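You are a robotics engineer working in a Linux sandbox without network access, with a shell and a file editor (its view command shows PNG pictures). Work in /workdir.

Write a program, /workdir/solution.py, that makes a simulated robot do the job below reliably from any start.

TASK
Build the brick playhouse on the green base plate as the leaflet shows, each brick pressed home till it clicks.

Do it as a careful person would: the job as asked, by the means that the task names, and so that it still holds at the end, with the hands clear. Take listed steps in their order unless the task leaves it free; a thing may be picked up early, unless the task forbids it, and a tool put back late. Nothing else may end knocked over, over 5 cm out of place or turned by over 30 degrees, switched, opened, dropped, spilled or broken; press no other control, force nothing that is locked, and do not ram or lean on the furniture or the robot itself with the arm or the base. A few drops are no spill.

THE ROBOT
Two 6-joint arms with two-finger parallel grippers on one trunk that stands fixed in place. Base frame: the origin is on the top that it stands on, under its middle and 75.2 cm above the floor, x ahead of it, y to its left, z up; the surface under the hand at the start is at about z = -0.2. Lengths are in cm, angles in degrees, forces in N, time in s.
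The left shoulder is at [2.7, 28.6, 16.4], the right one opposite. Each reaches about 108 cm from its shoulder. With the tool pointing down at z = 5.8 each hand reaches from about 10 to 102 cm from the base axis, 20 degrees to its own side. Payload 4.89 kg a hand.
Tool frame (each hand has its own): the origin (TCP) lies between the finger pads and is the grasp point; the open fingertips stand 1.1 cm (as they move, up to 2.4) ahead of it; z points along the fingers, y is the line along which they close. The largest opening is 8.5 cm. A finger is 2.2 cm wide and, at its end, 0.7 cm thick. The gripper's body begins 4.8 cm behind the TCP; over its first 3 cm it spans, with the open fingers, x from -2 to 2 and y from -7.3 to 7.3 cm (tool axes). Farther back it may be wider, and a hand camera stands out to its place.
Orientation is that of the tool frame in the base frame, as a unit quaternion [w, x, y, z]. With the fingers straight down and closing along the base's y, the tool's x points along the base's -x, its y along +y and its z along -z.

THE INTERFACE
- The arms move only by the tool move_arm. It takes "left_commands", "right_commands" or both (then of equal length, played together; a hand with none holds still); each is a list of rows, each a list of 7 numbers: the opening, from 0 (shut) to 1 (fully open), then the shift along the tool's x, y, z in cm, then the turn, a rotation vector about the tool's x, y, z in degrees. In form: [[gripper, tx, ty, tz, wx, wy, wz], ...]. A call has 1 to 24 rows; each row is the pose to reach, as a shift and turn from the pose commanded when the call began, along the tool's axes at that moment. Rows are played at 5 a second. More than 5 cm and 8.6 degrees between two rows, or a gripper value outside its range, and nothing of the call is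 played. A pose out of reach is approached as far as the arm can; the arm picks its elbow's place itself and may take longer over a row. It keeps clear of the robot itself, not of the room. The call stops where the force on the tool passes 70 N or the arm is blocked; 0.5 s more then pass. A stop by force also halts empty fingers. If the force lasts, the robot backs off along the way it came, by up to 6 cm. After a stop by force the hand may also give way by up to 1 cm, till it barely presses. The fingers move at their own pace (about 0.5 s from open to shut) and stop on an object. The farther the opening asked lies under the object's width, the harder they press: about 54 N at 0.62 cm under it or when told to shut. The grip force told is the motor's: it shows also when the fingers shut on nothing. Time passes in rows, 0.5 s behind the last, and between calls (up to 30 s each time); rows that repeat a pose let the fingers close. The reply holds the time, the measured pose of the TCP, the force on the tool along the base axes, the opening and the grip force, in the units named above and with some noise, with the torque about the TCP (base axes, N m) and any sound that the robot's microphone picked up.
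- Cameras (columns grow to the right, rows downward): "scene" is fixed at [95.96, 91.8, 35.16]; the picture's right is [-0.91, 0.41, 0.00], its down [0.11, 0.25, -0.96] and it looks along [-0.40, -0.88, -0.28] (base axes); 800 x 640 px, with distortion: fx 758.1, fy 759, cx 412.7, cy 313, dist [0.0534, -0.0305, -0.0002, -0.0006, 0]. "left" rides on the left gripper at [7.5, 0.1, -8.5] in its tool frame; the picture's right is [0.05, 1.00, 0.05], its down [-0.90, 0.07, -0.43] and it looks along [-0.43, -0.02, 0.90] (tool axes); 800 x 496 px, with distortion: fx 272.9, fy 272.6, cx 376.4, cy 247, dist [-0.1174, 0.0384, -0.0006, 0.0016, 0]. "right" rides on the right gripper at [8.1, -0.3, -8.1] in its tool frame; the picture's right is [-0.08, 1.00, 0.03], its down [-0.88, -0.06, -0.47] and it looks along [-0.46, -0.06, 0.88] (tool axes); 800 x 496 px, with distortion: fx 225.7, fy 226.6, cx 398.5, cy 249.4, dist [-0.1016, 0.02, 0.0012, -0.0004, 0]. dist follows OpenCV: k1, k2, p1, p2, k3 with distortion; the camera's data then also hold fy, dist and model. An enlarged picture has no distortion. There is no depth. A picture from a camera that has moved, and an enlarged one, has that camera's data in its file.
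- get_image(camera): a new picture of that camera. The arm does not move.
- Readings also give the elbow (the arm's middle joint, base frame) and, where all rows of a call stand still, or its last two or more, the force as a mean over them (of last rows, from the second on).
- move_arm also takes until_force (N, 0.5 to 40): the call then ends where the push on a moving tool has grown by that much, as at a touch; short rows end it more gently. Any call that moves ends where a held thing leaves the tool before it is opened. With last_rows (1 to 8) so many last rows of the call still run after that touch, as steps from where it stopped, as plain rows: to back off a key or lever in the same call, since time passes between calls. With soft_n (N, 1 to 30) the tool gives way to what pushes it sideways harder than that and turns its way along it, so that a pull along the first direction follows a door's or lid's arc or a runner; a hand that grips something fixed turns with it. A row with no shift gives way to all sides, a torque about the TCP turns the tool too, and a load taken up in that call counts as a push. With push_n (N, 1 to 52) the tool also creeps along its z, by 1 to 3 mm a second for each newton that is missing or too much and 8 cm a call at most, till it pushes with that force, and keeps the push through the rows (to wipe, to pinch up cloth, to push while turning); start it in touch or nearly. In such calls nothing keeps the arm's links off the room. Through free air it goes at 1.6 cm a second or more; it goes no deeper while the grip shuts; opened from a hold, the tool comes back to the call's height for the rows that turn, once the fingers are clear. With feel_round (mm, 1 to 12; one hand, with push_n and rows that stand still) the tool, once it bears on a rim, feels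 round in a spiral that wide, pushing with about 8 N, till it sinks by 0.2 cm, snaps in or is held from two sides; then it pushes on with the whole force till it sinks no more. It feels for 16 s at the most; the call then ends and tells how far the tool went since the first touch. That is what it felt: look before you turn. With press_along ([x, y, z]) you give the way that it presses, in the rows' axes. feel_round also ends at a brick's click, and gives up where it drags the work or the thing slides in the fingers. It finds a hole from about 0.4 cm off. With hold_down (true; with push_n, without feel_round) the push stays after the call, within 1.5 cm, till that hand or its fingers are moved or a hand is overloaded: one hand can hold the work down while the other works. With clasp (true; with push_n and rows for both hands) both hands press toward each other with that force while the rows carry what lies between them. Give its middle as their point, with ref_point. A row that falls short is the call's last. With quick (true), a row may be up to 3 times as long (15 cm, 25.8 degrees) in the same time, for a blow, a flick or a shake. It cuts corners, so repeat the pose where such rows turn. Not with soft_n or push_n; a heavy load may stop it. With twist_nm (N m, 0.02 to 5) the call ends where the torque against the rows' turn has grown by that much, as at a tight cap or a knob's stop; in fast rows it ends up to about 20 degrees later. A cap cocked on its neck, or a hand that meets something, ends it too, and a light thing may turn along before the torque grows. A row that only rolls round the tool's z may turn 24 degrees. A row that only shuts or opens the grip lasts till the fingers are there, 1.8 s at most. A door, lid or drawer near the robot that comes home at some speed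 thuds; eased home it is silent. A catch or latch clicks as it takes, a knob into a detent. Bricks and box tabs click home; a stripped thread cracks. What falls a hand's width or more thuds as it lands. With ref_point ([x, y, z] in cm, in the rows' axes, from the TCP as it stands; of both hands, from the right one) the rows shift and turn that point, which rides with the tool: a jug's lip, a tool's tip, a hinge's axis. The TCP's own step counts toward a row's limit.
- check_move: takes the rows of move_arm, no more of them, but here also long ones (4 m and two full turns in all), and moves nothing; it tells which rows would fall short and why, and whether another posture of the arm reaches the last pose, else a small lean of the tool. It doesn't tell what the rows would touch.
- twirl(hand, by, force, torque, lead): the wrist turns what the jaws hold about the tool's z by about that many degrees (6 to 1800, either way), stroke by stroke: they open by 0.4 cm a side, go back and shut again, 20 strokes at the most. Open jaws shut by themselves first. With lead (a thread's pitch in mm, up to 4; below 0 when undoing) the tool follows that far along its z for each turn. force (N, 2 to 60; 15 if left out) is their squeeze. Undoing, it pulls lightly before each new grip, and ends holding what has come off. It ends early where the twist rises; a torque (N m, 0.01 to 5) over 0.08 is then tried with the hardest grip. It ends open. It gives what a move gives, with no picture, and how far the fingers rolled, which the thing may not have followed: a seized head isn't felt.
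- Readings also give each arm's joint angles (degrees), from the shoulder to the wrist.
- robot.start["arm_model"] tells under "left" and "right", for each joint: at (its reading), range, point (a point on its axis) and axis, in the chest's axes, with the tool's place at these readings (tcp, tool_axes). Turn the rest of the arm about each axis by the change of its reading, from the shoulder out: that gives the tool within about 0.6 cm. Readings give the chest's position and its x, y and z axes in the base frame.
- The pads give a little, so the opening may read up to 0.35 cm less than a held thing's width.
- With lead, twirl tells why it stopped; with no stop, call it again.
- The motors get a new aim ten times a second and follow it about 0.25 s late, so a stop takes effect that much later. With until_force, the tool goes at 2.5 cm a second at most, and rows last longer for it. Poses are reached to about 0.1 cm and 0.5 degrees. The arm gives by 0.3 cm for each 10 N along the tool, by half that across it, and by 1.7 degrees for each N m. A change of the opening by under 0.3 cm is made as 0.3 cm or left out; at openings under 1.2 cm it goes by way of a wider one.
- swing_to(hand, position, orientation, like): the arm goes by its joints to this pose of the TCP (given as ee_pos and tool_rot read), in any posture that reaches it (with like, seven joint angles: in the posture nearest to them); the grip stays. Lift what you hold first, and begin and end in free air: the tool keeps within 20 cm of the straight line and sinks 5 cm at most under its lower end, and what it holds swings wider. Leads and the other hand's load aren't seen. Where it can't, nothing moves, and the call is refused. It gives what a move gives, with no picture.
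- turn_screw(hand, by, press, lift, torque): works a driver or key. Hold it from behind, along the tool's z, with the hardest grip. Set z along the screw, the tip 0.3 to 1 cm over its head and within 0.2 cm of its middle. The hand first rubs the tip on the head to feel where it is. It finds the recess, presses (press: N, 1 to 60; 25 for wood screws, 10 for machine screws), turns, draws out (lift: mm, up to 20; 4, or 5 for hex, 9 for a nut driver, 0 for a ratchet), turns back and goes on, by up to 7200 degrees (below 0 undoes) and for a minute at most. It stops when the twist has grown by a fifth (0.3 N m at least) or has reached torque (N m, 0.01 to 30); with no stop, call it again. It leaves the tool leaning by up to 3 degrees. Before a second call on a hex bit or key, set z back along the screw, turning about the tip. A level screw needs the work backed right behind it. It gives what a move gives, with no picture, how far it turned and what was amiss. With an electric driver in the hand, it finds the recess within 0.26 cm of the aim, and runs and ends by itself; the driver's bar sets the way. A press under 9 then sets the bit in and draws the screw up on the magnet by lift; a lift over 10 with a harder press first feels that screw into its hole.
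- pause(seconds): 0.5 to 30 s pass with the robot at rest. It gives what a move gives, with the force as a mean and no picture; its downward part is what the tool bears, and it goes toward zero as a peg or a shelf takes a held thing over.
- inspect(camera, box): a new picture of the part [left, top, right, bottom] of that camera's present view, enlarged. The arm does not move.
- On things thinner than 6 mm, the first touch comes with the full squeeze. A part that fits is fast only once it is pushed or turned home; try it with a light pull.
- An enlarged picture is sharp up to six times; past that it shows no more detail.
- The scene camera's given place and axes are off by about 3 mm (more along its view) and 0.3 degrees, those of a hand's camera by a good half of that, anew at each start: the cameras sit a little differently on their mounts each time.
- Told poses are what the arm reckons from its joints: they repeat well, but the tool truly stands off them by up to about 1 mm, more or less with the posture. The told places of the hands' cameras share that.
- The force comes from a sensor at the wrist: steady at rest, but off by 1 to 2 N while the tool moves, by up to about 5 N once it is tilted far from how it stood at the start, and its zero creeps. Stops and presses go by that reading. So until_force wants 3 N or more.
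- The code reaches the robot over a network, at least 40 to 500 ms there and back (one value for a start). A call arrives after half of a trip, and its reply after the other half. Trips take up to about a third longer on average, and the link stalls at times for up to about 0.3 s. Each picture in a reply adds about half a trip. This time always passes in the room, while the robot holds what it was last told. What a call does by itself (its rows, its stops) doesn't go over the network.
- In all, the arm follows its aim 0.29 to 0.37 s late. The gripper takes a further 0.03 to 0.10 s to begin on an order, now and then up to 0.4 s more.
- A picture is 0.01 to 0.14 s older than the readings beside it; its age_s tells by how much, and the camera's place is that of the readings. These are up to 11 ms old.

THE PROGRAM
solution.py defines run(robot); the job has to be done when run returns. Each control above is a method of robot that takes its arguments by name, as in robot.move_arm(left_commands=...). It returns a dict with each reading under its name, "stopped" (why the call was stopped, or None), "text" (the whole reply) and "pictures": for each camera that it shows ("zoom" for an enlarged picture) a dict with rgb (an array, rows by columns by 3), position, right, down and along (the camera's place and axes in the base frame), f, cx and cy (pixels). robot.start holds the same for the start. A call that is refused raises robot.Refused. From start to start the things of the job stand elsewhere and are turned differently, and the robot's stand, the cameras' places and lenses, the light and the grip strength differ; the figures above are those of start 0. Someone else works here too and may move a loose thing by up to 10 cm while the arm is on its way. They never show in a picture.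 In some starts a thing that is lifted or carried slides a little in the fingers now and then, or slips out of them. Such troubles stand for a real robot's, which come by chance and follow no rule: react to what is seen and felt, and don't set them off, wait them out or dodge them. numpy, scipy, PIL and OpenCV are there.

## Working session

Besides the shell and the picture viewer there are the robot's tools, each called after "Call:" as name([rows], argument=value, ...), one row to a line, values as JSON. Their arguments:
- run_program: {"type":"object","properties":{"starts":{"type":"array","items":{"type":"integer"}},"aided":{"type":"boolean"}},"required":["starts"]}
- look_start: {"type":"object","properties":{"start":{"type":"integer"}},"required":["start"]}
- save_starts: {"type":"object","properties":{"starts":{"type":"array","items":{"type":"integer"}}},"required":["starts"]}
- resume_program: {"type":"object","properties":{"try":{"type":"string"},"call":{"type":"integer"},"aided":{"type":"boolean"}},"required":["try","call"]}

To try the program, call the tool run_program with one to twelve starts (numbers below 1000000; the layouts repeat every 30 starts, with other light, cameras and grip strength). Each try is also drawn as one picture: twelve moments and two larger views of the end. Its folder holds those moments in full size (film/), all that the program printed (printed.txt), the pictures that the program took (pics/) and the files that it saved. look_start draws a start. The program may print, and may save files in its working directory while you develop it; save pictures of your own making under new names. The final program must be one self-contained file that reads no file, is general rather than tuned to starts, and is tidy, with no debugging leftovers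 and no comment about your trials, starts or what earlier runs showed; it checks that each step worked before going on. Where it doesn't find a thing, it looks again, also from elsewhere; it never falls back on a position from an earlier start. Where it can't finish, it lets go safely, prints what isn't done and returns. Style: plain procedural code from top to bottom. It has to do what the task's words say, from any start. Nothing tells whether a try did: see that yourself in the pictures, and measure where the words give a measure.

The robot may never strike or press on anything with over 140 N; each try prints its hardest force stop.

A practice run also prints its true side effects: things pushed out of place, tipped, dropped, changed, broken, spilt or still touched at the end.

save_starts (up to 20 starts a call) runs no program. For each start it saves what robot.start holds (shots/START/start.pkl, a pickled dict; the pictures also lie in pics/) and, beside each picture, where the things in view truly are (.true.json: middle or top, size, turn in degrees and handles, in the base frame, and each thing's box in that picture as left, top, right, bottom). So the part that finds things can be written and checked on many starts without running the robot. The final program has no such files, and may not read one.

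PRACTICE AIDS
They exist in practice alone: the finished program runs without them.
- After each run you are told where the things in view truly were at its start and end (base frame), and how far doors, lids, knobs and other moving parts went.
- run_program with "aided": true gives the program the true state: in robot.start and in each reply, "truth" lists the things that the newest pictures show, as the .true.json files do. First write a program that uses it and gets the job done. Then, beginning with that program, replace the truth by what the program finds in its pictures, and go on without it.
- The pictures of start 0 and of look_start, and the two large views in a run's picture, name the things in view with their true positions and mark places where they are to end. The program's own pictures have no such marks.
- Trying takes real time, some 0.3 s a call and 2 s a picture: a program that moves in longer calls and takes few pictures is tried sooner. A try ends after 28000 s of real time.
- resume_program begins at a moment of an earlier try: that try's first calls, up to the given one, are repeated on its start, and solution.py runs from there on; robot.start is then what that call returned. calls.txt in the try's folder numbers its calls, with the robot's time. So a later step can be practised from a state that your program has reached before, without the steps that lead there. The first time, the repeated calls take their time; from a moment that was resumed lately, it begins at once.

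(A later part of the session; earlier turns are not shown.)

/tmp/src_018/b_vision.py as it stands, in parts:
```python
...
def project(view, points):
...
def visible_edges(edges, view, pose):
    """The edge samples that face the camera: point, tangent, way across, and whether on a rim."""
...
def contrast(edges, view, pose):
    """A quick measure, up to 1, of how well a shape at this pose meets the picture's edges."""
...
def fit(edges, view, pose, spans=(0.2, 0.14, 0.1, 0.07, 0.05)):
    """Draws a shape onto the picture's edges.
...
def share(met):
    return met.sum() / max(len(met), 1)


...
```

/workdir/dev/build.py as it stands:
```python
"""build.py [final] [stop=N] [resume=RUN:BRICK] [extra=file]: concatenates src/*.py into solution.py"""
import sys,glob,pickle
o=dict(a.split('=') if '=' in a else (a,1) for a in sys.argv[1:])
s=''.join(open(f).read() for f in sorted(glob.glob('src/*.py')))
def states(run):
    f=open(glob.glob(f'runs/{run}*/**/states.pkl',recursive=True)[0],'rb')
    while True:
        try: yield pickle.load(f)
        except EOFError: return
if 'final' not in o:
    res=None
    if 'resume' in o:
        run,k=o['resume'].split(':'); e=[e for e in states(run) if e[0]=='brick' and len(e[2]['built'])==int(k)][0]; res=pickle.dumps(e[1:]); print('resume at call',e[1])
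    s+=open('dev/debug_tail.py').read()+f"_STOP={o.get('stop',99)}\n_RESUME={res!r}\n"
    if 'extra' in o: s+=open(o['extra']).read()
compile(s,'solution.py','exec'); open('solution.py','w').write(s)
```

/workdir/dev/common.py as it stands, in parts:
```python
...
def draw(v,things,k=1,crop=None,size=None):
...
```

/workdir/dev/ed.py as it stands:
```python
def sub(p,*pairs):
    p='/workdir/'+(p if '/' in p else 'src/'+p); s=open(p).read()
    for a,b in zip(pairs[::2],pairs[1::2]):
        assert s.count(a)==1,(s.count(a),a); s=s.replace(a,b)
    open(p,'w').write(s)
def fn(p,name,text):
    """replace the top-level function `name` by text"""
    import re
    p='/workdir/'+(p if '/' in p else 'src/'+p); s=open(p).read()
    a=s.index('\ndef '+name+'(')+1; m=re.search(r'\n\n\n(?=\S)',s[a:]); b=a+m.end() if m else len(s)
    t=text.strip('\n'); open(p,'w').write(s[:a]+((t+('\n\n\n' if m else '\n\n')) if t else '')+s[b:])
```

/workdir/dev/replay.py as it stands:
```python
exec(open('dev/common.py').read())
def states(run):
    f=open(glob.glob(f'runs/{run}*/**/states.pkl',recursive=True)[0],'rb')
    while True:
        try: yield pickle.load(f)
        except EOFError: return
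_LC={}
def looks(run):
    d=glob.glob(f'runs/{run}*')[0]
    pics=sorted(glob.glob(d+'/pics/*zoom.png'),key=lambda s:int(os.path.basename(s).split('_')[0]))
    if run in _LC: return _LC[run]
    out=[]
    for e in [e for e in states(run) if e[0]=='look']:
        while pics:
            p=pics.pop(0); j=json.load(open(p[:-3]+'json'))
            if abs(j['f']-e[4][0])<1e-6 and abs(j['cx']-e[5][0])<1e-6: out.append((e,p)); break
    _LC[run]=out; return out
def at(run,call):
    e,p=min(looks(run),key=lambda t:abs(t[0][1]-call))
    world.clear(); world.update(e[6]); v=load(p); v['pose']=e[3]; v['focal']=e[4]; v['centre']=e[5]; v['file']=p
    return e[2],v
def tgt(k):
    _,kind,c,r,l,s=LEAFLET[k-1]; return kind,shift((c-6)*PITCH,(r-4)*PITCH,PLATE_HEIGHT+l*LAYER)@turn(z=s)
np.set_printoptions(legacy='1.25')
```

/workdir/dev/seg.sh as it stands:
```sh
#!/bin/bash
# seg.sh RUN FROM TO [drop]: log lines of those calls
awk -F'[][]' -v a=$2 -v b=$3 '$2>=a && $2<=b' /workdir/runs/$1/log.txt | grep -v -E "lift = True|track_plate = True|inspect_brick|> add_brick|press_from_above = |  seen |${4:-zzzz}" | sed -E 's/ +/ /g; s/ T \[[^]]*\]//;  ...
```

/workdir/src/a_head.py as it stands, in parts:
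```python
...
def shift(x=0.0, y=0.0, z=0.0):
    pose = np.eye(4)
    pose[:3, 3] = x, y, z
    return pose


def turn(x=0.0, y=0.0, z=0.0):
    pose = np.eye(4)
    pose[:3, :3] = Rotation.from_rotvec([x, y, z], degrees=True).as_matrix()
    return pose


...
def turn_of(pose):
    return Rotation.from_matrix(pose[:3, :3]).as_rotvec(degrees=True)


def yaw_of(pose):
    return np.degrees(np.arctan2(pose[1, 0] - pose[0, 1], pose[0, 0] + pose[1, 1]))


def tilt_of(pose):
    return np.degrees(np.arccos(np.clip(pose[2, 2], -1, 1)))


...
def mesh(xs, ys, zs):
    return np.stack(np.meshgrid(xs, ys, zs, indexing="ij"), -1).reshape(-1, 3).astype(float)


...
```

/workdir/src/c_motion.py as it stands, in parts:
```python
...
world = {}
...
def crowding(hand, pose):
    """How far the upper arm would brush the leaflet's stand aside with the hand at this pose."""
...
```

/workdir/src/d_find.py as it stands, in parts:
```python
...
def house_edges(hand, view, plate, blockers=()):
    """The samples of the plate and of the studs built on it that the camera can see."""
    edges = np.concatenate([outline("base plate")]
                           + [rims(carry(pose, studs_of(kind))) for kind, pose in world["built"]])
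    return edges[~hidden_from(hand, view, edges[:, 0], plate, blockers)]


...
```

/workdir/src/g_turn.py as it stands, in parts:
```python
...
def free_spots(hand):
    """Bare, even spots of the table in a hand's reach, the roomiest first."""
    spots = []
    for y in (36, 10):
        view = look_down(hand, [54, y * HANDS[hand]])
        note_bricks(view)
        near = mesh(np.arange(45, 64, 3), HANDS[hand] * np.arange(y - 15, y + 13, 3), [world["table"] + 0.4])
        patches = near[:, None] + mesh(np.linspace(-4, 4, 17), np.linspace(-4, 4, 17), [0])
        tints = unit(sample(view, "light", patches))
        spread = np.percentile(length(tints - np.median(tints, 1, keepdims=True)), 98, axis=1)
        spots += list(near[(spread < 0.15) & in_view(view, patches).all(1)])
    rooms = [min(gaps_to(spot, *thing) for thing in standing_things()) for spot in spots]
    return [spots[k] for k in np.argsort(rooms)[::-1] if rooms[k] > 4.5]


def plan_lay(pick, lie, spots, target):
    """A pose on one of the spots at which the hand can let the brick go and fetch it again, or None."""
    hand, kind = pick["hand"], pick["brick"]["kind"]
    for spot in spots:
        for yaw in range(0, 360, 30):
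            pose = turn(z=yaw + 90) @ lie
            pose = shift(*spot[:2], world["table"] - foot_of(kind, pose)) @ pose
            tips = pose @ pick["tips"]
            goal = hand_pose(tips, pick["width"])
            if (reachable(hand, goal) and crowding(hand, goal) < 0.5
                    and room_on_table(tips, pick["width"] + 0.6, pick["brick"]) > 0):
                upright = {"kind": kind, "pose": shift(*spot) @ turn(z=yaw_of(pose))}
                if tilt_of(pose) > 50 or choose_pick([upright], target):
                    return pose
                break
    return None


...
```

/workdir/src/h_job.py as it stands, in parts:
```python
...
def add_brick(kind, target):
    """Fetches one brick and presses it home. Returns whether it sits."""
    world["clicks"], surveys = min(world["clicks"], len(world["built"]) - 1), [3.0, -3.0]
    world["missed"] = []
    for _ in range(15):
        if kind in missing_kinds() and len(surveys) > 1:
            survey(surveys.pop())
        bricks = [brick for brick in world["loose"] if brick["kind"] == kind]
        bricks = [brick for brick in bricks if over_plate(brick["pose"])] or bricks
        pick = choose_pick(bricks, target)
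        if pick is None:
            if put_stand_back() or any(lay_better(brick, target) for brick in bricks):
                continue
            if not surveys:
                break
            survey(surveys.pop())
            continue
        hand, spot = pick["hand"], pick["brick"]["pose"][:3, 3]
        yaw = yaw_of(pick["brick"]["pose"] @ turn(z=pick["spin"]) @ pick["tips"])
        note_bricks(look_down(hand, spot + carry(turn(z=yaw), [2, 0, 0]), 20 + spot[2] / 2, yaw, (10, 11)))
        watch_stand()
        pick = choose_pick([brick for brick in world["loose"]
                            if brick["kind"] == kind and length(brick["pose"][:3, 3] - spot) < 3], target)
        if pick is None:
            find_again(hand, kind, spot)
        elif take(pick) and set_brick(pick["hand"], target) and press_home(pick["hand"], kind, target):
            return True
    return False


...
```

View /workdir/dev/m1.png

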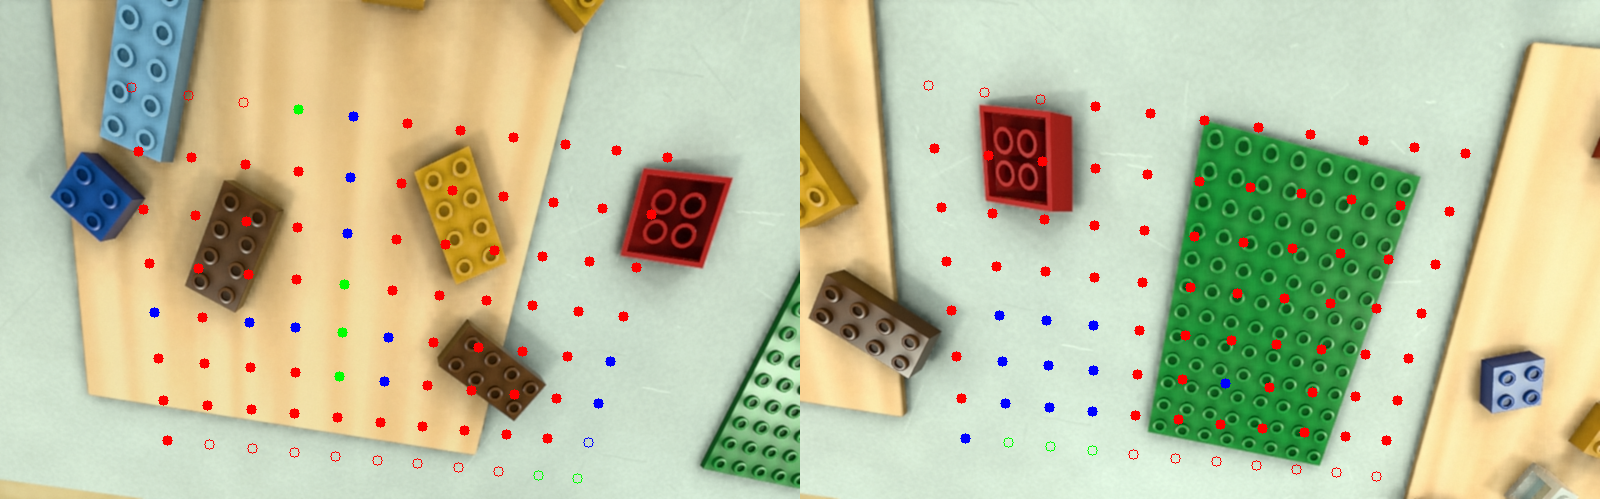

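```bash
cd /workdir && python3 - <<'E'
exec(open('dev/ed.py').read())
sub('g_turn.py','''    for spot in spots:
        for yaw in range(0, 360, 30):
            pose = turn(z=yaw + 90) @ lie
''','''    for most, spot in itertools.product((0.5, 3.5), spots):
        for yaw in range(90, 450, 30):
            pose = turn(z=yaw) @ lie
''','crowding(hand, goal) < 0.5','crowding(hand, goal) < most','if rooms[k] > 4.5]','if rooms[k] > 3.8]')
sub('h_job.py','for _ in range(15):','for _ in range(20):')
E
python3 dev/build.py
```

```text
(no output)
```

Call:
run_program(starts=[24,26,27,28,29,30,31,32])

```text
start 24: the program ran to its end; ended at 994 s after 573 calls; force stops 0; side effects: none; picture: runs/022_start24/film.png
truly, at the start (base frame, cm): green base plate middle [44.6, -3.7, -0.1], turned -18.0 degrees; brown two-by-four brick middle [45.8, -31.2, 1.4], turned -139.0 degrees; brown two-by-four brick middle [49.0, 25.2, 1.4], turned -157.0 degrees; brown two-by-four brick middle [62.1, 37.8, 1.4], turned -34.0 degrees; white one-by-two window frame middle [72.6, -43.7, 1.5], turned 167.0 degrees; yellow two-by-four brick middle [50.0, -24.5, 1.4], turned 127.0 degrees; yellow two-by-four brick middle [58.4, 22.2, 1.4], turned 169.0 degrees; yellow two-by-two brick middle [41.5, -21.9, 1.4], turned 142.0 degrees; yellow two-by-two brick middle [63.0, 29.0, 1.4], turned -68.0 degrees; yellow two-by-four brick middle [48.6, -38.8, 1.4], turned -152.0 degrees; yellow two-by-four brick middle [51.3, 31.4, 1.4], turned -166.0 degrees; yellow two-by-six brick middle [49.2, 47.9, 1.1], turned 85.0 degrees; red three-by-three sloped brick middle [66.5, -23.1, 1.4], turned 180.0 degrees; red three-by-three sloped brick middle [59.4, -39.1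, 1.4], turned 174.0 degrees; red three-by-three sloped brick middle [40.5, -36.5, 1.4], turned 33.0 degrees; red three-by-three sloped brick middle [59.6, -27.9, 1.4], turned -101.0 degrees
truly, at the end (base frame, cm): green base plate middle [44.5, -3.7, -0.1], turned -19.0 degrees; brown two-by-four brick middle [52.6, -4.8, 1.2], turned -109.0 degrees; brown two-by-four brick middle [46.6, -2.7, 1.2], turned -109.0 degrees; brown two-by-four brick middle [48.0, -8.3, 1.2], turned -19.0 degrees; white one-by-two window frame middle [47.8, -9.0, 4.1], turned -19.0 degrees; yellow two-by-four brick middle [45.5, -5.7, 5.0], turned 71.0 degrees; yellow two-by-four brick middle [51.6, -7.8, 3.1], turned 71.0 degrees; yellow two-by-two brick middle [47.1, -1.2, 3.1], turned 71.0 degrees; yellow two-by-two brick middle [53.1, -3.3, 3.1], turned 71.0 degrees; yellow two-by-four brick middle [51.6, -7.8, 5.0], turned -109.0 degrees; yellow two-by-four brick middle [45.5, -5.7, 3.1], turned 71.0 degrees; yellow two-by-six brick middle [50.1, -2.2, 5.0], turned -19.0 degrees; red three-by-three sloped brick middle [46.0, -6.7, 7.0], turned 161.0 degrees; red three-by-three sloped brick middle [52.1, -3.8, 7.0], turned -19.0 degrees; red three-by-three sloped brick middle [50.6, -8.3, 7.0], turned -19.0 degrees; red three-by-three sloped brick middle [47.6, -2.2, 7.0], turned 161.0 degrees
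built 19 real 1209

start 26: the program ran to its end; ended at 1287 s after 697 calls; force stops 0; side effects: none; picture: runs/022_start26/film.png
truly, at the start (base frame, cm): green base plate middle [56.0, 1.9, 0.1], turned -132.0 degrees; brown two-by-four brick middle [52.7, -15.5, 1.5], turned 156.0 degrees; brown two-by-four brick middle [56.8, 43.6, 1.5], turned 103.0 degrees; brown two-by-four brick middle [64.5, 45.8, 1.5], turned 0.0 degrees; white one-by-two window frame middle [42.7, -29.5, 2.5], turned -34.0 degrees; yellow two-by-four brick middle [37.5, 25.1, 1.5], turned -119.0 degrees; yellow two-by-four brick middle [64.8, 38.3, 1.5], turned 177.0 degrees; yellow two-by-two brick middle [35.4, -15.4, 1.5], turned -39.0 degrees; yellow two-by-two brick middle [71.7, 45.1, 1.2], turned 20.0 degrees; yellow two-by-four brick middle [37.2, -24.6, 1.5], turned -37.0 degrees; yellow two-by-four brick middle [43.9, -20.6, 1.5], turned 114.0 degrees; yellow two-by-six brick middle [48.4, 23.4, 1.5], turned 6.0 degrees; red three-by-three sloped brick middle [61.2, -19.8, 1.5], turned 148.0 degrees; red three-by-three sloped brick middle [50.8, -39.3, 1.5], turned -121.0 degrees; red three-by-three sloped brick middle [29.8, -34.3, 1.3], turned -176.0 degrees; red three-by-three sloped brick middle [50.0, -25.9, 1.5], turned 108.0 degrees
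truly, at the end (base frame, cm): green base plate middle [56.1, 2.1, 0.1], turned -132.0 degrees; brown two-by-four brick middle [61.7, 3.6, 1.4], turned -132.0 degrees; brown two-by-four brick middle [56.0, 4.4, 1.4], turned -42.0 degrees; brown two-by-four brick middle [60.3, 9.1, 1.4], turned -42.0 degrees; white one-by-two window frame middle [62.3, 3.0, 4.2], turned -132.0 degrees; yellow two-by-four brick middle [62.6, 7.0, 5.2], turned -42.0 degrees; yellow two-by-four brick middle [58.4, 2.2, 5.2], turned 138.0 degrees; yellow two-by-two brick middle [59.1, 10.2, 3.3], turned 48.0 degrees; yellow two-by-two brick middle [54.8, 5.4, 3.3], turned -132.0 degrees; yellow two-by-four brick middle [62.6, 7.0, 3.3], turned -42.0 degrees; yellow two-by-four brick middle [58.4, 2.2, 3.3], turned 138.0 degrees; yellow two-by-six brick middle [56.9, 7.8, 5.2], turned 48.0 degrees; red three-by-three sloped brick middle [59.5, 2.3, 7.1], turned -132.0 degrees; red three-by-three sloped brick middle [59.1, 9.1, 7.1], turned 48.0 degrees; red three-by-three sloped brick middle [55.9, 5.5, 7.1], turned -132.0 degrees; red three-by-three sloped brick middle [62.7, 5.9, 7.1], turned 48.0 degrees
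built 19 real 1880

start 27: the program ran to its end; ended at 1024 s after 577 calls; force stops 0; side effects: none; picture: runs/022_start27/film.png
truly, at the start (base frame, cm): green base plate middle [48.5, 10.6, 0.1], turned -79.0 degrees; brown two-by-four brick middle [55.7, 36.2, 1.5], turned 4.0 degrees; brown two-by-four brick middle [42.5, -21.3, 1.5], turned -147.0 degrees; brown two-by-four brick middle [57.4, 49.8, 1.5], turned -49.0 degrees; white one-by-two window frame middle [66.7, -39.3, 1.7], turned -77.0 degrees; yellow two-by-four brick middle [35.8, 33.0, 1.5], turned -71.0 degrees; yellow two-by-four brick middle [44.0, 43.2, 1.5], turned -171.0 degrees; yellow two-by-two brick middle [49.6, 51.8, 1.5], turned -50.0 degrees; yellow two-by-two brick middle [38.2, -11.9, 1.5], turned -7.0 degrees; yellow two-by-four brick middle [45.3, -11.8, 1.5], turned -19.0 degrees; yellow two-by-four brick middle [56.6, -34.8, 1.5], turned 33.0 degrees; yellow two-by-six brick middle [40.4, 52.1, 1.5], turned -168.0 degrees; red three-by-three sloped brick middle [65.1, -14.1, 1.5], turned -62.0 degrees; red three-by-three sloped brick middle [54.5, -10.6, 1.5], turned 174.0 degrees; red three-by-three sloped brick middle [61.4, -26.6, 1.5], turned 81.0 degrees; red three-by-three sloped brick middle [56.0, -18.8, 1.5], turned 56.0 degrees
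truly, at the end (base frame, cm): green base plate middle [48.6, 10.3, 0.1], turned -79.0 degrees; brown two-by-four brick middle [51.6, 2.7, 1.4], turned 11.0 degrees; brown two-by-four brick middle [46.3, 5.0, 1.4], turned 101.0 degrees; brown two-by-four brick middle [50.4, 9.0, 1.4], turned 11.0 degrees; white one-by-two window frame middle [45.5, 4.9, 4.2], turned 101.0 degrees; yellow two-by-four brick middle [47.3, 8.4, 3.3], turned -170.0 degrees; yellow two-by-four brick middle [48.5, 2.1, 3.3], turned 10.0 degrees; yellow two-by-two brick middle [53.2, 3.0, 3.3], turned 10.0 degrees; yellow two-by-two brick middle [52.0, 9.3, 3.3], turned -169.0 degrees; yellow two-by-four brick middle [48.5, 2.1, 5.2], turned -170.0 degrees; yellow two-by-four brick middle [47.3, 8.4, 5.2], turned -170.0 degrees; yellow two-by-six brick middle [52.6, 6.2, 5.2], turned 100.0 degrees; red three-by-three sloped brick middle [52.3, 3.7, 7.1], turned -79.0 degrees; red three-by-three sloped brick middle [46.7, 7.5, 7.1], turned 100.0 degrees; red three-by-three sloped brick middle [51.4, 8.4, 7.1], turned 101.0 degrees; red three-by-three sloped brick middle [47.5, 2.8, 7.1], turned -80.0 degrees
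built 19 real 1415

start 28: the program ran to its end; ended at 1041 s after 641 calls; force stops 0; side effects: none; picture: runs/022_start28/film.png
truly, at the start (base frame, cm): green base plate middle [56.7, 0.5, 0.2], turned -62.0 degrees; brown two-by-four brick middle [63.1, -34.1, 1.6], turned -25.0 degrees; brown two-by-four brick middle [45.3, -15.5, 1.6], turned 91.0 degrees; brown two-by-four brick middle [45.3, 21.0, 1.6], turned -178.0 degrees; white one-by-two window frame middle [40.8, -42.3, 2.6], turned 159.0 degrees; yellow two-by-four brick middle [67.5, 41.5, 1.6], turned 55.0 degrees; yellow two-by-four brick middle [51.7, 46.3, 1.4], turned 10.0 degrees; yellow two-by-two brick middle [37.8, -20.4, 1.6], turned 142.0 degrees; yellow two-by-two brick middle [55.6, 39.0, 1.6], turned 163.0 degrees; yellow two-by-four brick middle [38.6, -28.6, 1.6], turned 62.0 degrees; yellow two-by-four brick middle [59.0, 20.5, 1.6], turned -128.0 degrees; yellow two-by-six brick middle [53.3, 33.2, 1.6], turned -57.0 degrees; red three-by-three sloped brick middle [59.2, -16.2, 1.6], turned -179.0 degrees; red three-by-three sloped brick middle [62.4, -40.8, 1.6], turned -162.0 degrees; red three-by-three sloped brick middle [54.5, -40.3, 1.6], turned -104.0 degrees; red three-by-three sloped brick middle [53.5, -28.6, 1.6], turned -89.0 degrees
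truly, at the end (base frame, cm): green base plate middle [56.9, 0.4, 0.2], turned -63.0 degrees; brown two-by-four brick middle [61.9, -6.0, 1.4], turned 27.0 degrees; brown two-by-four brick middle [56.2, -5.3, 1.4], turned -63.0 degrees; brown two-by-four brick middle [59.0, -0.3, 1.4], turned -153.0 degrees; white one-by-two window frame middle [55.5, -5.7, 4.3], turned 117.0 degrees; yellow two-by-four brick middle [59.1, -7.4, 5.3], turned 27.0 degrees; yellow two-by-four brick middle [56.2, -1.7, 3.4], turned -153.0 degrees; yellow two-by-two brick middle [63.4, -5.2, 3.4], turned 117.0 degrees; yellow two-by-four brick middle [56.2, -1.7, 5.3], turned 27.0 degrees; yellow two-by-four brick middle [59.1, -7.4, 3.4], turned -153.0 degrees; yellow two-by-six brick middle [61.9, -2.4, 5.3], turned -63.0 degrees; red three-by-three sloped brick middle [60.1, -0.6, 7.2], turned 117.0 degrees; red three-by-three sloped brick middle [62.3, -4.9, 7.2], turned -63.0 degrees; red three-by-three sloped brick middle [58.0, -7.1, 7.2], turned -63.0 degrees; red three-by-three sloped brick middle [55.8, -2.8, 7.2], turned 117.0 degrees; grey two-by-two brick middle [56.2, -5.3, 9.1], turned 117.0 degrees
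built 19 real 1343

start 29: the program ran to its end; ended at 929 s after 593 calls; force stops 0; side effects: none; picture: runs/022_start29/film.png
truly, at the start (base frame, cm): green base plate middle [43.3, -3.0, 0.2], turned -60.0 degrees; brown two-by-four brick middle [45.2, -50.6, 1.6], turned 60.0 degrees; brown two-by-four brick middle [41.9, -33.6, 1.6], turned -173.0 degrees; brown two-by-four brick middle [47.7, 37.8, 1.6], turned -23.0 degrees; white one-by-two window frame middle [46.3, -45.3, 2.6], turned -48.0 degrees; yellow two-by-four brick middle [65.1, 16.3, 1.6], turned -107.0 degrees; yellow two-by-four brick middle [56.9, 28.7, 1.6], turned 26.0 degrees; yellow two-by-two brick middle [41.0, 25.8, 1.6], turned -116.0 degrees; yellow two-by-two brick middle [49.5, 16.1, 1.6], turned 114.0 degrees; yellow two-by-four brick middle [30.2, -35.9, 1.6], turned -94.0 degrees; yellow two-by-four brick middle [56.6, 13.7, 1.6], turned -75.0 degrees; yellow two-by-six brick middle [48.7, 25.5, 1.6], turned 81.0 degrees; red three-by-three sloped brick middle [62.3, -29.9, 1.6], turned -49.0 degrees; red three-by-three sloped brick middle [49.7, -39.2, 1.6], turned -54.0 degrees; red three-by-three sloped brick middle [32.9, -45.8, 1.6], turned 105.0 degrees; red three-by-three sloped brick middle [52.2, -27.3, 1.6], turned 66.0 degrees
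truly, at the end (base frame, cm): green base plate middle [43.3, -3.1, 0.2], turned -61.0 degrees; brown two-by-four brick middle [42.8, -8.8, 1.4], turned 119.0 degrees; brown two-by-four brick middle [48.6, -9.3, 1.4], turned -151.0 degrees; brown two-by-four brick middle [45.5, -3.7, 1.4], turned 29.0 degrees; white one-by-two window frame middle [42.1, -9.2, 4.3], turned -61.0 degrees; yellow two-by-four brick middle [45.8, -10.9, 5.3], turned -151.0 degrees; yellow two-by-four brick middle [42.7, -5.3, 3.4], turned -151.0 degrees; yellow two-by-two brick middle [46.9, -2.9, 3.4], turned -151.0 degrees; yellow two-by-two brick middle [50.0, -8.5, 3.4], turned -151.0 degrees; yellow two-by-four brick middle [42.7, -5.3, 5.3], turned 29.0 degrees; yellow two-by-four brick middle [45.8, -10.9, 3.4], turned -151.0 degrees; yellow two-by-six brick middle [48.4, -5.7, 5.3], turned -61.0 degrees; red three-by-three sloped brick middle [44.7, -10.6, 7.2], turned -61.0 degrees; red three-by-three sloped brick middle [48.9, -8.2, 7.2], turned -61.0 degrees; red three-by-three sloped brick middle [42.4, -6.4, 7.2], turned 119.0 degrees; red three-by-three sloped brick middle [46.6, -4.0, 7.2], turned 119.0 degrees
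built 19 real 1173

start 30: the program ran to its end; ended at 1639 s after 1064 calls; force stops 0; side effects: none; picture: runs/022_start30/film.png
truly, at the start (base frame, cm): green base plate middle [45.6, 5.2, 0.4], turned -73.0 degrees; brown two-by-four brick middle [49.5, -40.1, 1.8], turned -10.0 degrees; brown two-by-four brick middle [39.0, 23.6, 1.8], turned -151.0 degrees; brown two-by-four brick middle [54.6, 47.0, 1.8], turned 61.0 degrees; white one-by-two window frame middle [66.0, -37.0, 2.8], turned -69.0 degrees; yellow two-by-four brick middle [44.8, -22.8, 1.8], turned 153.0 degrees; yellow two-by-four brick middle [57.7, 38.9, 1.8], turned 71.0 degrees; yellow two-by-two brick middle [62.9, 39.0, 1.8], turned 175.0 degrees; yellow two-by-two brick middle [62.3, 21.3, 1.8], turned 87.0 degrees; yellow two-by-four brick middle [39.7, -27.9, 1.8], turned -68.0 degrees; yellow two-by-four brick middle [63.1, 46.2, 1.8], turned 157.0 degrees; yellow two-by-six brick middle [47.5, 26.8, 1.8], turned -110.0 degrees; red three-by-three sloped brick middle [56.0, -24.3, 1.8], turned -90.0 degrees; red three-by-three sloped brick middle [68.3, -14.1, 1.0], turned -90.0 degrees; red three-by-three sloped brick middle [35.4, -31.1, 1.8], turned 3.0 degrees; red three-by-three sloped brick middle [50.7, -18.2, 1.8], turned -171.0 degrees
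truly, at the end (base frame, cm): green base plate middle [45.5, 5.3, 0.4], turned -73.0 degrees; brown two-by-four brick middle [43.8, -0.3, 1.6], turned -73.0 degrees; brown two-by-four brick middle [49.4, -1.9, 1.6], turned 17.0 degrees; brown two-by-four brick middle [47.5, 4.2, 1.6], turned 17.0 degrees; white one-by-two window frame middle [43.1, -0.5, 4.5], turned 107.0 degrees; yellow two-by-four brick middle [46.3, -2.9, 3.6], turned 17.0 degrees; yellow two-by-four brick middle [46.3, -2.9, 5.5], turned 17.0 degrees; yellow two-by-two brick middle [49.0, 4.7, 3.6], turned -163.0 degrees; yellow two-by-two brick middle [50.9, -1.4, 3.6], turned -163.0 degrees; yellow two-by-four brick middle [44.4, 3.3, 5.5], turned -163.0 degrees; yellow two-by-four brick middle [44.4, 3.3, 3.6], turned 17.0 degrees; yellow two-by-six brick middle [49.9, 1.6, 5.5], turned 107.0 degrees; red three-by-three sloped brick middle [45.3, -2.3, 7.4], turned -73.0 degrees; red three-by-three sloped brick middle [49.9, -0.9, 7.4], turned -73.0 degrees; red three-by-three sloped brick middle [48.5, 3.7, 7.4], turned 107.0 degrees; red three-by-three sloped brick middle [43.9, 2.3, 7.4], turned 107.0 degrees
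All bricks look pressed home, but not each of them was heard to click.
built 19 real 2298

start 31: the program ran to its end; ended at 2093 s after 1127 calls; force stops 0; side effects: none; picture: runs/022_start31/film.png
truly, at the start (base frame, cm): green base plate middle [50.9, 2.3, 0.0], turned 21.0 degrees; brown two-by-four brick middle [51.0, 47.7, 1.5], turned 8.0 degrees; brown two-by-four brick middle [50.4, -24.4, 1.5], turned -72.0 degrees; brown two-by-four brick middle [66.7, 41.4, 1.5], turned 3.0 degrees; white one-by-two window frame middle [70.0, -39.2, 2.4], turned 99.0 degrees; yellow two-by-four brick middle [49.3, -34.9, 1.5], turned -87.0 degrees; yellow two-by-four brick middle [63.9, 50.2, 1.5], turned 48.0 degrees; yellow two-by-two brick middle [58.3, 35.9, 1.5], turned -99.0 degrees; yellow two-by-two brick middle [48.5, -16.0, 1.5], turned -134.0 degrees; yellow two-by-four brick middle [43.5, -23.9, 1.5], turned 164.0 degrees; yellow two-by-four brick middle [56.1, 28.1, 1.5], turned -67.0 degrees; yellow two-by-six brick middle [43.5, 25.9, 1.5], turned -11.0 degrees; red three-by-three sloped brick middle [62.2, -14.0, 1.5], turned 122.0 degrees; red three-by-three sloped brick middle [56.4, -27.9, 1.5], turned 164.0 degrees; red three-by-three sloped brick middle [40.8, -33.9, 1.5], turned 49.0 degrees; red three-by-three sloped brick middle [57.1, -20.7, 1.5], turned 151.0 degrees
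truly, at the end (base frame, cm): green base plate middle [50.8, 2.2, 0.0], turned 20.0 degrees; brown two-by-four brick middle [57.8, 6.4, 1.3], turned -70.0 degrees; brown two-by-four brick middle [56.4, 0.8, 1.3], turned 20.0 degrees; brown two-by-four brick middle [51.8, 4.2, 1.3], turned 110.0 degrees; white one-by-two window frame middle [56.7, 0.0, 4.2], turned 20.0 degrees; yellow two-by-four brick middle [52.9, 1.2, 3.2], turned -70.0 degrees; yellow two-by-four brick middle [59.0, 41.6, 1.5], turned 49.0 degrees; yellow two-by-two brick middle [51.3, 5.7, 3.2], turned -70.0 degrees; yellow two-by-two brick middle [57.3, 7.9, 3.2], turned -70.0 degrees; yellow two-by-four brick middle [58.9, 3.3, 5.1], turned 110.0 degrees; yellow two-by-four brick middle [58.9, 3.3, 3.2], turned -70.0 degrees; yellow two-by-six brick middle [48.6, 22.3, 1.1], turned 1.0 degrees; red three-by-three sloped brick middle [62.2, -14.0, 1.5], turned 122.0 degrees; red three-by-three sloped brick middle [56.4, -27.9, 1.5], turned 164.0 degrees; red three-by-three sloped brick middle [40.8, -33.9, 1.5], turned 49.0 degrees; red three-by-three sloped brick middle [57.1, -20.7, 1.5], turned 151.0 degrees
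No yellow 2x4 could be found, fetched and set.
Not done: the yellow 2x4 of step 5.
Not done: the yellow 2x6 of step 6.
Not done: the roof slope of step 7.
Not done: the roof slope of step 7.
Not done: the roof slope of step 8.
Not done: the roof slope of step 8.
Not done: the grey 2x2 of step 8.
Not done: the blue 2x2 of step 9.
Not done: the blue 2x2 of step 9.
Not done: the light blue 2x6 of step 10.
built 9 real 2506

start 32: the program ran to its end; ended at 867 s after 567 calls; force stops 0; side effects: none; picture: runs/022_start32/film.png
truly, at the start (base frame, cm): green base plate middle [49.3, 4.2, 0.0], turned -144.0 degrees; brown two-by-four brick middle [62.6, 27.3, 1.5], turned 54.0 degrees; brown two-by-four brick middle [47.2, -27.0, 1.5], turned -144.0 degrees; brown two-by-four brick middle [39.4, 21.8, 1.5], turned -178.0 degrees; white one-by-two window frame middle [71.6, -39.7, 1.6], turned -25.0 degrees; yellow two-by-four brick middle [59.7, 46.6, 1.5], turned 161.0 degrees; yellow two-by-four brick middle [61.8, -41.0, 1.5], turned 88.0 degrees; yellow two-by-two brick middle [39.6, -19.1, 1.5], turned -60.0 degrees; yellow two-by-two brick middle [53.5, 33.8, 1.5], turned 161.0 degrees; yellow two-by-four brick middle [37.8, -26.5, 1.5], turned -33.0 degrees; yellow two-by-four brick middle [51.8, 45.6, 1.5], turned -83.0 degrees; yellow two-by-six brick middle [37.5, 34.9, 1.5], turned 102.0 degrees; red three-by-three sloped brick middle [54.8, -22.6, 1.5], turned -111.0 degrees; red three-by-three sloped brick middle [61.8, -33.7, 1.5], turned -172.0 degrees; red three-by-three sloped brick middle [35.6, -35.2, 1.5], turned -172.0 degrees; red three-by-three sloped brick middle [63.0, -23.8, 1.5], turned 133.0 degrees
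truly, at the end (base frame, cm): green base plate middle [49.5, 4.1, 0.0], turned -144.0 degrees; brown two-by-four brick middle [55.2, 4.3, 1.3], turned 36.0 degrees; brown two-by-four brick middle [55.0, 10.0, 1.3], turned -54.0 degrees; brown two-by-four brick middle [49.8, 6.3, 1.3], turned -54.0 degrees; white one-by-two window frame middle [55.7, 3.6, 4.2], turned -144.0 degrees; yellow two-by-four brick middle [51.7, 3.7, 3.2], turned 126.0 degrees; yellow two-by-four brick middle [51.7, 3.7, 5.1], turned 126.0 degrees; yellow two-by-two brick middle [54.1, 11.3, 3.2], turned -54.0 degrees; yellow two-by-two brick middle [48.9, 7.6, 3.2], turned -54.0 degrees; yellow two-by-four brick middle [56.9, 7.4, 5.1], turned -54.0 degrees; yellow two-by-four brick middle [56.9, 7.4, 3.2], turned -54.0 degrees; yellow two-by-six brick middle [51.5, 9.5, 5.1], turned -144.0 degrees; red three-by-three sloped brick middle [56.7, 6.3, 7.1], turned 36.0 degrees; red three-by-three sloped brick middle [53.9, 10.2, 7.1], turned 36.0 degrees; red three-by-three sloped brick middle [52.8, 3.5, 7.1], turned -144.0 degrees; red three-by-three sloped brick middle [50.0, 7.4, 7.1], turned -144.0 degrees
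built 19 real 1078
```

```bash
cd /workdir && cp -r src dev/keep/src_022; python3 dev/sum.py 022 | cut -c1-260; python3 dev/stand.py 022; grep "=== brick" runs/022_start31/log.txt | tail -2
```

```text
022_start24 ok 19 clicks 19 Fmax 31.0 b12@327:TAKEFAIL b14@379:top,find,huntx3 b15@422:top b18@503:top b19@537:STAND
022_start26 ok 19 clicks 19 Fmax 29.0 b8@222:LEANT b14@372:SLIP,top,LAY,find b15@420:top,LAY,find,RELAY b18@522:THUD,SLIPx2,noclick,LAYx5,findx5,RELAYx4,STANDx2,huntx4
022_start27 ok 19 clicks 19 Fmax 48.0 b13@363:noclick b14@394:top b15@426:top b16@458:noclick b19@541:STAND
022_start28 ok 19 clicks 19 Fmax 47.1 b6@180:top b9@273:SLIP,LAY,find b10@314:top b12@381:THUD,SLIP,LAY,find b14@448:top b15@481:top b16@514:noclick b17@542:noclick b18@576:noclick
022_start29 ok 19 clicks 19 Fmax 38.7 b10@273:LAY,find,RELAY,STAND b13@378:LEANTx2 b14@403:top b15@435:top b17@490:noclick b18@523:noclick,low4
022_start30 ok 19 clicks 20 Fmax 60.9 b11@294:THUD,SLIP,LAY,find b14@382:top b15@412:SLIP,top,LAYx3,findx3,RELAYx2,hunt b16@499:POP,topx19,noclickx3 b17@629:topx20 b18@769:topx21,noclickx2 b19@914:topx22
022_start31 ok 9 clicks 9 Fmax 37.9 prep:LEANTx2 b10@280:TAKEFAIL,LAYx18,findx19,NOPLATEx18,LEANTx3,FAILED
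022_start32 ok 19 clicks 19 Fmax 29.9 b14@375:SLIP,top,LAY,find b15@423:top b17@478:noclick
022_start24 [29.9 -8.4  3. ] moved [ 0.3 -0.4  3.9]
022_start26 [26.6  1.8 -7.9] moved [-0.7  0.9 -3.6]
022_start27 [31.3  3.7 -2.9] moved [ 1.3 -0.6 -3.7]
022_start28 [29.8 -0.7 -1.8] moved [ 0.3 -0.1 -0.8]
022_start29 [25.4  1.4 -7. ] moved [0.5 0.9 3.5]
022_start30 [30.8  3.3  2.3] moved [ 1.1 -0.1 -3. ]
022_start31 [31.9  9.6 12. ] moved [-131.7  113.4   29.1]
022_start32 [28.1 -1.9  9.6] moved [ 0.  0. -0.]
[254]  === brick 9 t 428.3 real 523
[280]  === brick 10 t 472.3 real 580
```

```bash
cd /workdir && W=180 dev/seg.sh 022_start31 0 22 "loose" | head -30; grep watch_stand runs/022_start31/log.txt | sed -E 's/ +/ /g' | head -12; W=180 dev/seg.sh 022_start31 280 335 "loose|watch_stand" | head -50; sed -n '1,/^def same_place/p' src/d_find.py
```

```text
[1] watch_stand True [31.4 10.1 0. ]y11.1t[0. 0.]
[6] find_plate = True 
[15] move l 4 [51.47 3.27 2.93]y0.1t[-0.1 0.1] F [-0.3, 0.8, 0.9] gap 0.0 row 14 
[15] calibrate = True [50.9 2.3 -0.57]y20.4t[0. 0.] [-0.01 -0.02 -0.16]y0.1t[-0. 0.] 
[1] watch_stand True [31.4 10.1 0. ]y11.1t[0. 0.]
[54] watch_stand True [34.3 10.1 0. ]y3.6t[0. 0.]
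[86] watch_stand True [35.1 10.4 0. ]y0.6t[0. 0.]
[130] watch_stand False [35.4 10.1 0. ]y1.2t[0. 0.]
[137] watch_stand False [35.4 10.1 0. ]y1.2t[0. 0.]
[291] watch_stand False [35.2 10.3 0. ]y0.9t[0. 0.]
[329] watch_stand False [35.2 10.3 0. ]y0.9t[0. 0.]
[336] watch_stand False [35.2 10.3 0. ]y0.9t[0. 0.]
[374] watch_stand False [35.2 10.3 0. ]y0.9t[0. 0.]
[381] watch_stand False [35.2 10.3 0. ]y0.9t[0. 0.]
[419] watch_stand False [35.2 10.3 0. ]y0.9t[0. 0.]
[426] watch_stand False [35.2 10.3 0. ]y0.9t[0. 0.]
[280] find_under_hand = q0.96 gap8.52[ 0.01 -0.02 -7.21]y-90.2t[ 0. -0.2]
[280] seat_error = (0.009, [ 0. -0.02 -0. -0.02]) 
[280] add_brick = True 
[280] === brick 10 t 472.3 real 580
[280] pick(left yellow 2x4 [63.93 50.27 0.08]y-132.7t[0.4 0.2] q0.89 v111 tips[-0. 0. 0.92]y0.0t[0. 0.] w3.2 gap4.2 c0.9) 
[284] pick(left yellow 2x4 [63.89 50.2 0.15]y47.3t[-0.4 -0. ] q1.00 v121 tips[-0. 0. 0.92]y0.0t[0. 0.] w3.2 gap4.2 c0.9) 
[285] move l [63.77 50.24 7.26]y47.3t[-0.2 0.2] F [-0.4, 0.1, 0.5] gap 8.48 the left upper arm leant on something, up to 8 N
[287] move l [63.86 50.18 5.4 ]y47.3t[-0.3 -0.4] F [-0.2, -0.1, 0.6] gap 4.17 the left upper arm leant on something, up to 18 N
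[288] move l 4 [63.9 50.19 3.52]y47.3t[-0.3 -0.4] F [-0.7, -0.6, 0.0] gap 4.17 the left upper arm leant on something, up to 38 N
[288] reach_round = True 
[291] take = True 
[291] seat_error = (50.242, [-2.54 -2.55 -2.5 -2.51]) 
[293] find_under_hand = q0.98 gap3.16[-0.01 -0.02 -3.32]y-0.3t[0.1 0.1]
[293] track_plate = False [50.76 2.17 -0.56]y-160.5t[0. 0.2] 
[301] find_plate = False 
[319] > lay_down (left, [63.87 50.21 0.2 ]y47.4t[-0.1 -0.4])
[321] move l 4 [63.82 50.21 3.52]y47.6t[-0.2 -0.4] F [-0.6, 0.1, 2.1] gap 3.16
[322] move l 4 [63.82 50.21 3.53]y47.6t[-0.2 -0.3] F [-0.7, -0.2, 1.1] gap 3.16 row 3 (
[324] > find_again (left, yellow 2x4, [63.82 50.21 3.53])
[326] find_again = None 
[326] lay_down = None 
[326] pick(left yellow 2x4 [63.8 50.14 0.25]y-132.6t[ 0.1 -0.6] q0.97 v115 tips[-0. 0. 0.92]y0.0t[0. 0.] w3.2 gap4.2 c1.2) 
[329] pick(left yellow 2x4 [63.8 50.13 0.18]y47.5t[0.1 0.5] q0.96 v138 tips[-0. 0. 0.92]y0.0t[0. 0.] w3.2 gap4.2 c1.2) 
[333] move l 4 [63.78 50.18 3.5 ]y-132.5t[-0.1 -0.5] F [-0.6, -0.1, -0.1] gap 4.2
[333] reach_round = True 

# ---------------------------------------------------------------- the leaflet's stand

def spot_stand(view, guess, reach):
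    """The stand's pose within reach of a guess, by the dark plates drawn on it, or None."""
    sides = np.array([[0, -5.8, 1.96], [0, 1.86, 2.7]])
    inward = unit(np.cross(sides, [[1, 0, 0], [-1, 0, 0]]))
    corners = np.insert(DRAWN_CORNERS, 0, 0, axis=1)[:, None, None]
    marks = corners + sides * np.linspace(0.15, 0.9, 4)[:, None, None]
    for span, step, width in ((reach, 0.7, 0.5), (1.6, 0.2, 0.25)):
        pairs = np.stack([marks + width * inward, marks - width * inward]).reshape(-1, 3)
        steps = np.arange(-span, span, step)
        moves, trials = mesh(steps[abs(steps) < 14], steps, [0]), []
        for yaw in 3 * steps[abs(steps) < 10]:
            points = carry(guess @ turn(z=yaw) @ turn(y=-STAND_LEAN), pairs) + moves[:, None]
            dark, bright = np.split(sample(view, "grey", points), 2, axis=1)
            scores = np.tanh((bright - dark) / 0.15).mean(1)
            trials.append((scores.max(), shift(*moves[scores.argmax()]) @ guess @ turn(z=yaw)))
        score, guess = max(trials, key=lambda trial: trial[0])
    return guess if score > 0.5 else None


def watch_stand(reach=9, camera="scene"):
    """Brings the stand's pose up to date. Returns whether the camera shows it."""
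    picture = world["robot"].get_image(camera=camera)["pictures"][camera]
    pose = spot_stand(make_view(picture, camera_pose(picture)), world["stand"], reach)
    if pose is not None:
        world["stand"] = pose
    return pose is not None


def search_stand():
    """Looks for the stand, if need be with the arms out of the way, and then with a hand's camera."""
    if watch_stand(22):
        return True
    park(*HANDS)
    if watch_stand(22):
        return True
    move("left", (shift(52, 5, HIGH) @ turn(z=140) @ turn(y=-20), ROW_SHIFT))
    return watch_stand(22, "left")


# ---------------------------------------------------------------- the plate

def hidden_by_hand(points, eye, hand):
    """Whether the fingers or their links lie between each point and the hand's camera."""
    gap = finger_gap(hand)
    frame = inverse(fingertips(hand))
    start, end = carry(frame, points), carry(frame, eye)
    hidden = np.zeros(len(points), bool)
    for x in (-1.3, 1.3):
        part = (x - start[:, 0]) / (end[0] - start[:, 0] + 1e-9)
        _, y, z = (start + (end - start) * part[:, None]).T
        aside = abs(y) - gap / 2
        solid = (z > 0) & (aside > -0.1) & (aside < 1.6 + 2 * np.maximum(z - 3, 0)) | (z > 5.5)
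        hidden |= solid & (part > 0) & (part < 1)
    return hidden


def hidden_from(hand, view, points, plate, blockers=()):
    """Whether the hand, its load, the house or one of the blockers hides each point of the plate's frame."""
    points, eye = carry(plate, points), view["pose"][:3, 3]
    hidden = hidden_by_hand(points, eye, hand)
    blockers, load = list(blockers), world[hand]["load"]
    if load is not None:
        blockers.append((load["kind"], measured(hand) @ load["held"]))
    for kind, pose in [(kind, plate @ pose) for kind, pose in world["built"][1:]] + blockers:
        hidden |= hidden_by(points, eye, kind, pose)
    return hidden


def house_edges(hand, view, plate, blockers=()):
    """The samples of the plate and of the studs built on it that the camera can see."""
    edges = np.concatenate([outline("base plate")]
                           + [rims(carry(pose, studs_of(kind))) for kind, pose in world["built"]])
    return edges[~hidden_from(hand, view, edges[:, 0], plate, blockers)]


def fit_plate(hand, view, guess, blockers=()):
    """The plate's pose near a guess, or None if its studs or its rim aren't there."""
    edges = house_edges(hand, view, guess, blockers)
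    steps = np.linspace(-0.3, 0.3, 5)
    guess = max((shift(*step) @ guess for step in mesh(steps, steps, [0])),
                key=lambda pose: contrast(edges[::3], view, pose))
    pose, on_rims, on_lines = fit(edges, view, guess)
    beyond = stud_grid(14, 10, PLATE_HEIGHT + STUD_HEIGHT)
    beyond = beyond[(abs(beyond[:, :2]) > size_of("base plate")[:2] / 2).any(1)]
    beyond = beyond[in_view(view, carry(pose, beyond), 20) & ~hidden_from(hand, view, beyond, pose, blockers)]
    strays = sum(contrast(rims(stud[None]), view, pose) > 0.75
                 and colour_sort(stud_colours(view, carry(pose, stud[None]))[0]) == "green" for stud in beyond)
    good = on_rims.sum() > 100 and share(on_rims) > 0.5 and share(on_lines) > 0.3 and strays < 3
    return pose if good and tilt_of(pose) < 3 else None


def plate_studs(view):
    """The largest set of green studs in a view, with their numbers."""
    groups = [(studs, numbers) for colour, studs, numbers
              in stud_groups(view, world["table"] + PLATE_HEIGHT + STUD_HEIGHT)
              if colour == "green" and len(studs) >= 12]
    return max(groups, key=lambda group: len(group[0]), default=([], []))


def spot_plate(hand, view):
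    """The plate's pose wherever it lies in the view, or None."""
    studs, numbers = plate_studs(view)
    if not len(studs):
        return None
    corner, guesses = studs_of("base plate").min(0), []
    for quarter in (1, 1j, -1, -1j):
        cells = np.c_[(numbers * quarter).real, (numbers * quarter).imag, 0 * numbers.real]
        cells -= cells.min(0)
        for offset in mesh(np.arange(12 - cells[:, 0].max()), np.arange(8 - cells[:, 1].max()), [0]):
            guesses.append(pose_from_studs(view, studs, corner + PITCH * (cells + offset)))

    def merit(pose):
        moved = 0 if world["plate"] is None else length(carry(pose - world["plate"], [5, 0, 0]))
        return contrast(house_edges(hand, view, pose), view, pose) - 0.01 * min(moved, 1.5)

    return fit_plate(hand, view, max(guesses, key=merit)) if guesses else None


def track_plate(hand, view, blockers=()):
    """Brings the plate's pose up to date. Returns whether the view shows it near where it was."""
    pose = fit_plate(hand, view, world["plate"], blockers)
    if pose is not None:
        world["plate"] = pose
    return pose is not None


def find_plate(spot):
    """Looks down near a spot until the whole plate is in view."""
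    hand, yaw = hand_for(spot), 0.0
    for _ in range(4):
        view = look_down(hand, spot, yaw=yaw)
        pose = spot_plate(hand, view)
        if pose is None:
            studs, _ = plate_studs(view)
            spot, yaw = studs.mean(0) if len(studs) else spot, wrap(2 * yaw + 90) / 2
        elif in_view(view, carry(pose, corners_of("base plate", 0.5))).all():
            world["plate"] = pose
            return True
        else:
            spot, yaw = pose[:3, 3], wrap(2 * yaw_of(pose) + 180) / 2
    return False


def calibrate(hand):
    """Finds how a hand's camera truly sits, from three looks at the bare plate and one touch."""
    world[hand]["camera error"] = np.eye(4)
    cameras, plates = [], []
    for yaw, aside in ((-100, -3), (100, 3), (0, 0)):
        view = look_down(hand, world["plate"][:3, 3] + [0, aside, 0], 19, yaw, (11, 12))
        pose = spot_plate(hand, view)
        if pose is None:
            return False
        world["plate"] = pose
        cameras.append(view["pose"])
        plates.append(inverse(view["pose"]) @ pose)
    stud = shift(*carry(pose, [PITCH / 2, PITCH / 2, PLATE_HEIGHT + STUD_HEIGHT + tip_length(0)]))
    world[hand]["gap"] = 0.0
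    move(hand, (shift(z=4) @ stud, 3), (shift(z=1.3) @ stud, 1))
    if move(hand, (shift(z=-0.9) @ stud, 0.11), until_force=4):
        return False
    table = measured(hand)[2, 3] - tip_length(0) - STUD_HEIGHT - PLATE_HEIGHT
    corners = corners_of("base plate")[1::2]

    def misses(values):
        error = shift(*values[:3]) @ turn(*values[3:6])
        plate = shift(*values[6:8], table) @ turn(z=values[8])
        return np.r_[np.ravel([carry(camera @ error @ seen - plate, corners)
                               for camera, seen in zip(cameras, plates)]), 0.1 * values[:6]]

    best = least_squares(misses, np.r_[np.zeros(6), pose[:2, 3], yaw_of(pose)])
    if abs(best.fun).max() > 0.2:
        return False
    world[hand]["camera error"] = shift(*best.x[:3]) @ turn(*best.x[3:6])
    world["plate"], world["table"] = shift(*best.x[6:8], table) @ turn(z=best.x[8]), table
    return True


def search_plate():
    """Looks for the plate where it was, then all along the middle of the table."""
    if world["plate"] is not None and find_plate(world["plate"][:3, 3]):
        return True
    for spot in mesh([52, 40, 64], [1, -18, 18], [0]):
        studs, _ = plate_studs(look_down(hand_for(spot), spot))
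        if len(studs) and find_plate(studs.mean(0)):
            return True
    return False


# ---------------------------------------------------------------- the loose bricks

def same_place(brick, other):
```

View /workdir/runs/022_start31/pics/000_scene.png

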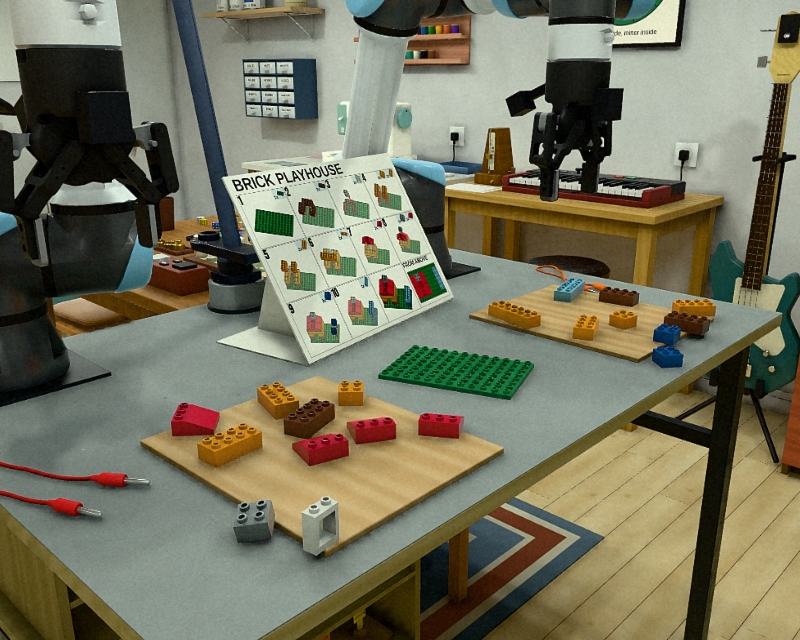

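```bash
cd /workdir && cat > dev/t20.py <<'E'
exec(open('dev/replay.py').read())
ims=[]
for call in (280,293,295,297):
    hand,view=at('022_start31',call); guess=world['plate']; blockers=()
    edges = house_edges(hand, view, guess, blockers)
    steps = np.linspace(-0.3, 0.3, 5)
    guess = max((shift(*step) @ guess for step in mesh(steps, steps, [0])), key=lambda pose: contrast(edges[::3], view, pose))
    pose, on_rims, on_lines = fit(edges, view, guess)
    print(call,pose[:3,3],turn_of(pose@turn(z=-yaw_of(pose))),yaw_of(pose),on_rims.sum(),share(on_rims),share(on_lines),tilt_of(pose),world['table'])
    im=draw(view,[])
    for u in project(view,visible_edges(edges,view,pose)[0]): cv2.circle(im,tuple((u*16).round().astype(int)),10,(255,0,255),-1,cv2.LINE_AA,4)
    ims.append(cv2.resize(im,(800,500)))
cv2.imwrite('dev/m1.png',np.vstack([np.hstack(ims[:2]),np.hstack(ims[2:4])]))
E
python3 dev/t20.py
```

```text
280 [50.76  2.17 -0.56] [ 0.02 -0.16  0.  ] -160.4934530324328 812 0.8111888111888111 0.8732394366197183 0.16094066352678726 -0.5800000000000001
293 [50.63  2.34 -0.35] [ 0.12  0.16 -0.  ] -160.76354730926525 56 0.0472972972972973 0.008333333333333333 0.19988834499878844 -0.5800000000000001
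295 [50.16  2.24 -0.59] [-0.44  6.23  0.  ] -165.2969277832518 12 0.009375 0.024390243902439025 6.24847418832441 -0.5800000000000001
297 [51.06  2.33 -1.02] [-0.35 -0.04 -0.  ] -161.5551340878694 43 0.03252647503782148 0.061224489795918366 0.3498212857703352 -0.5800000000000001
```

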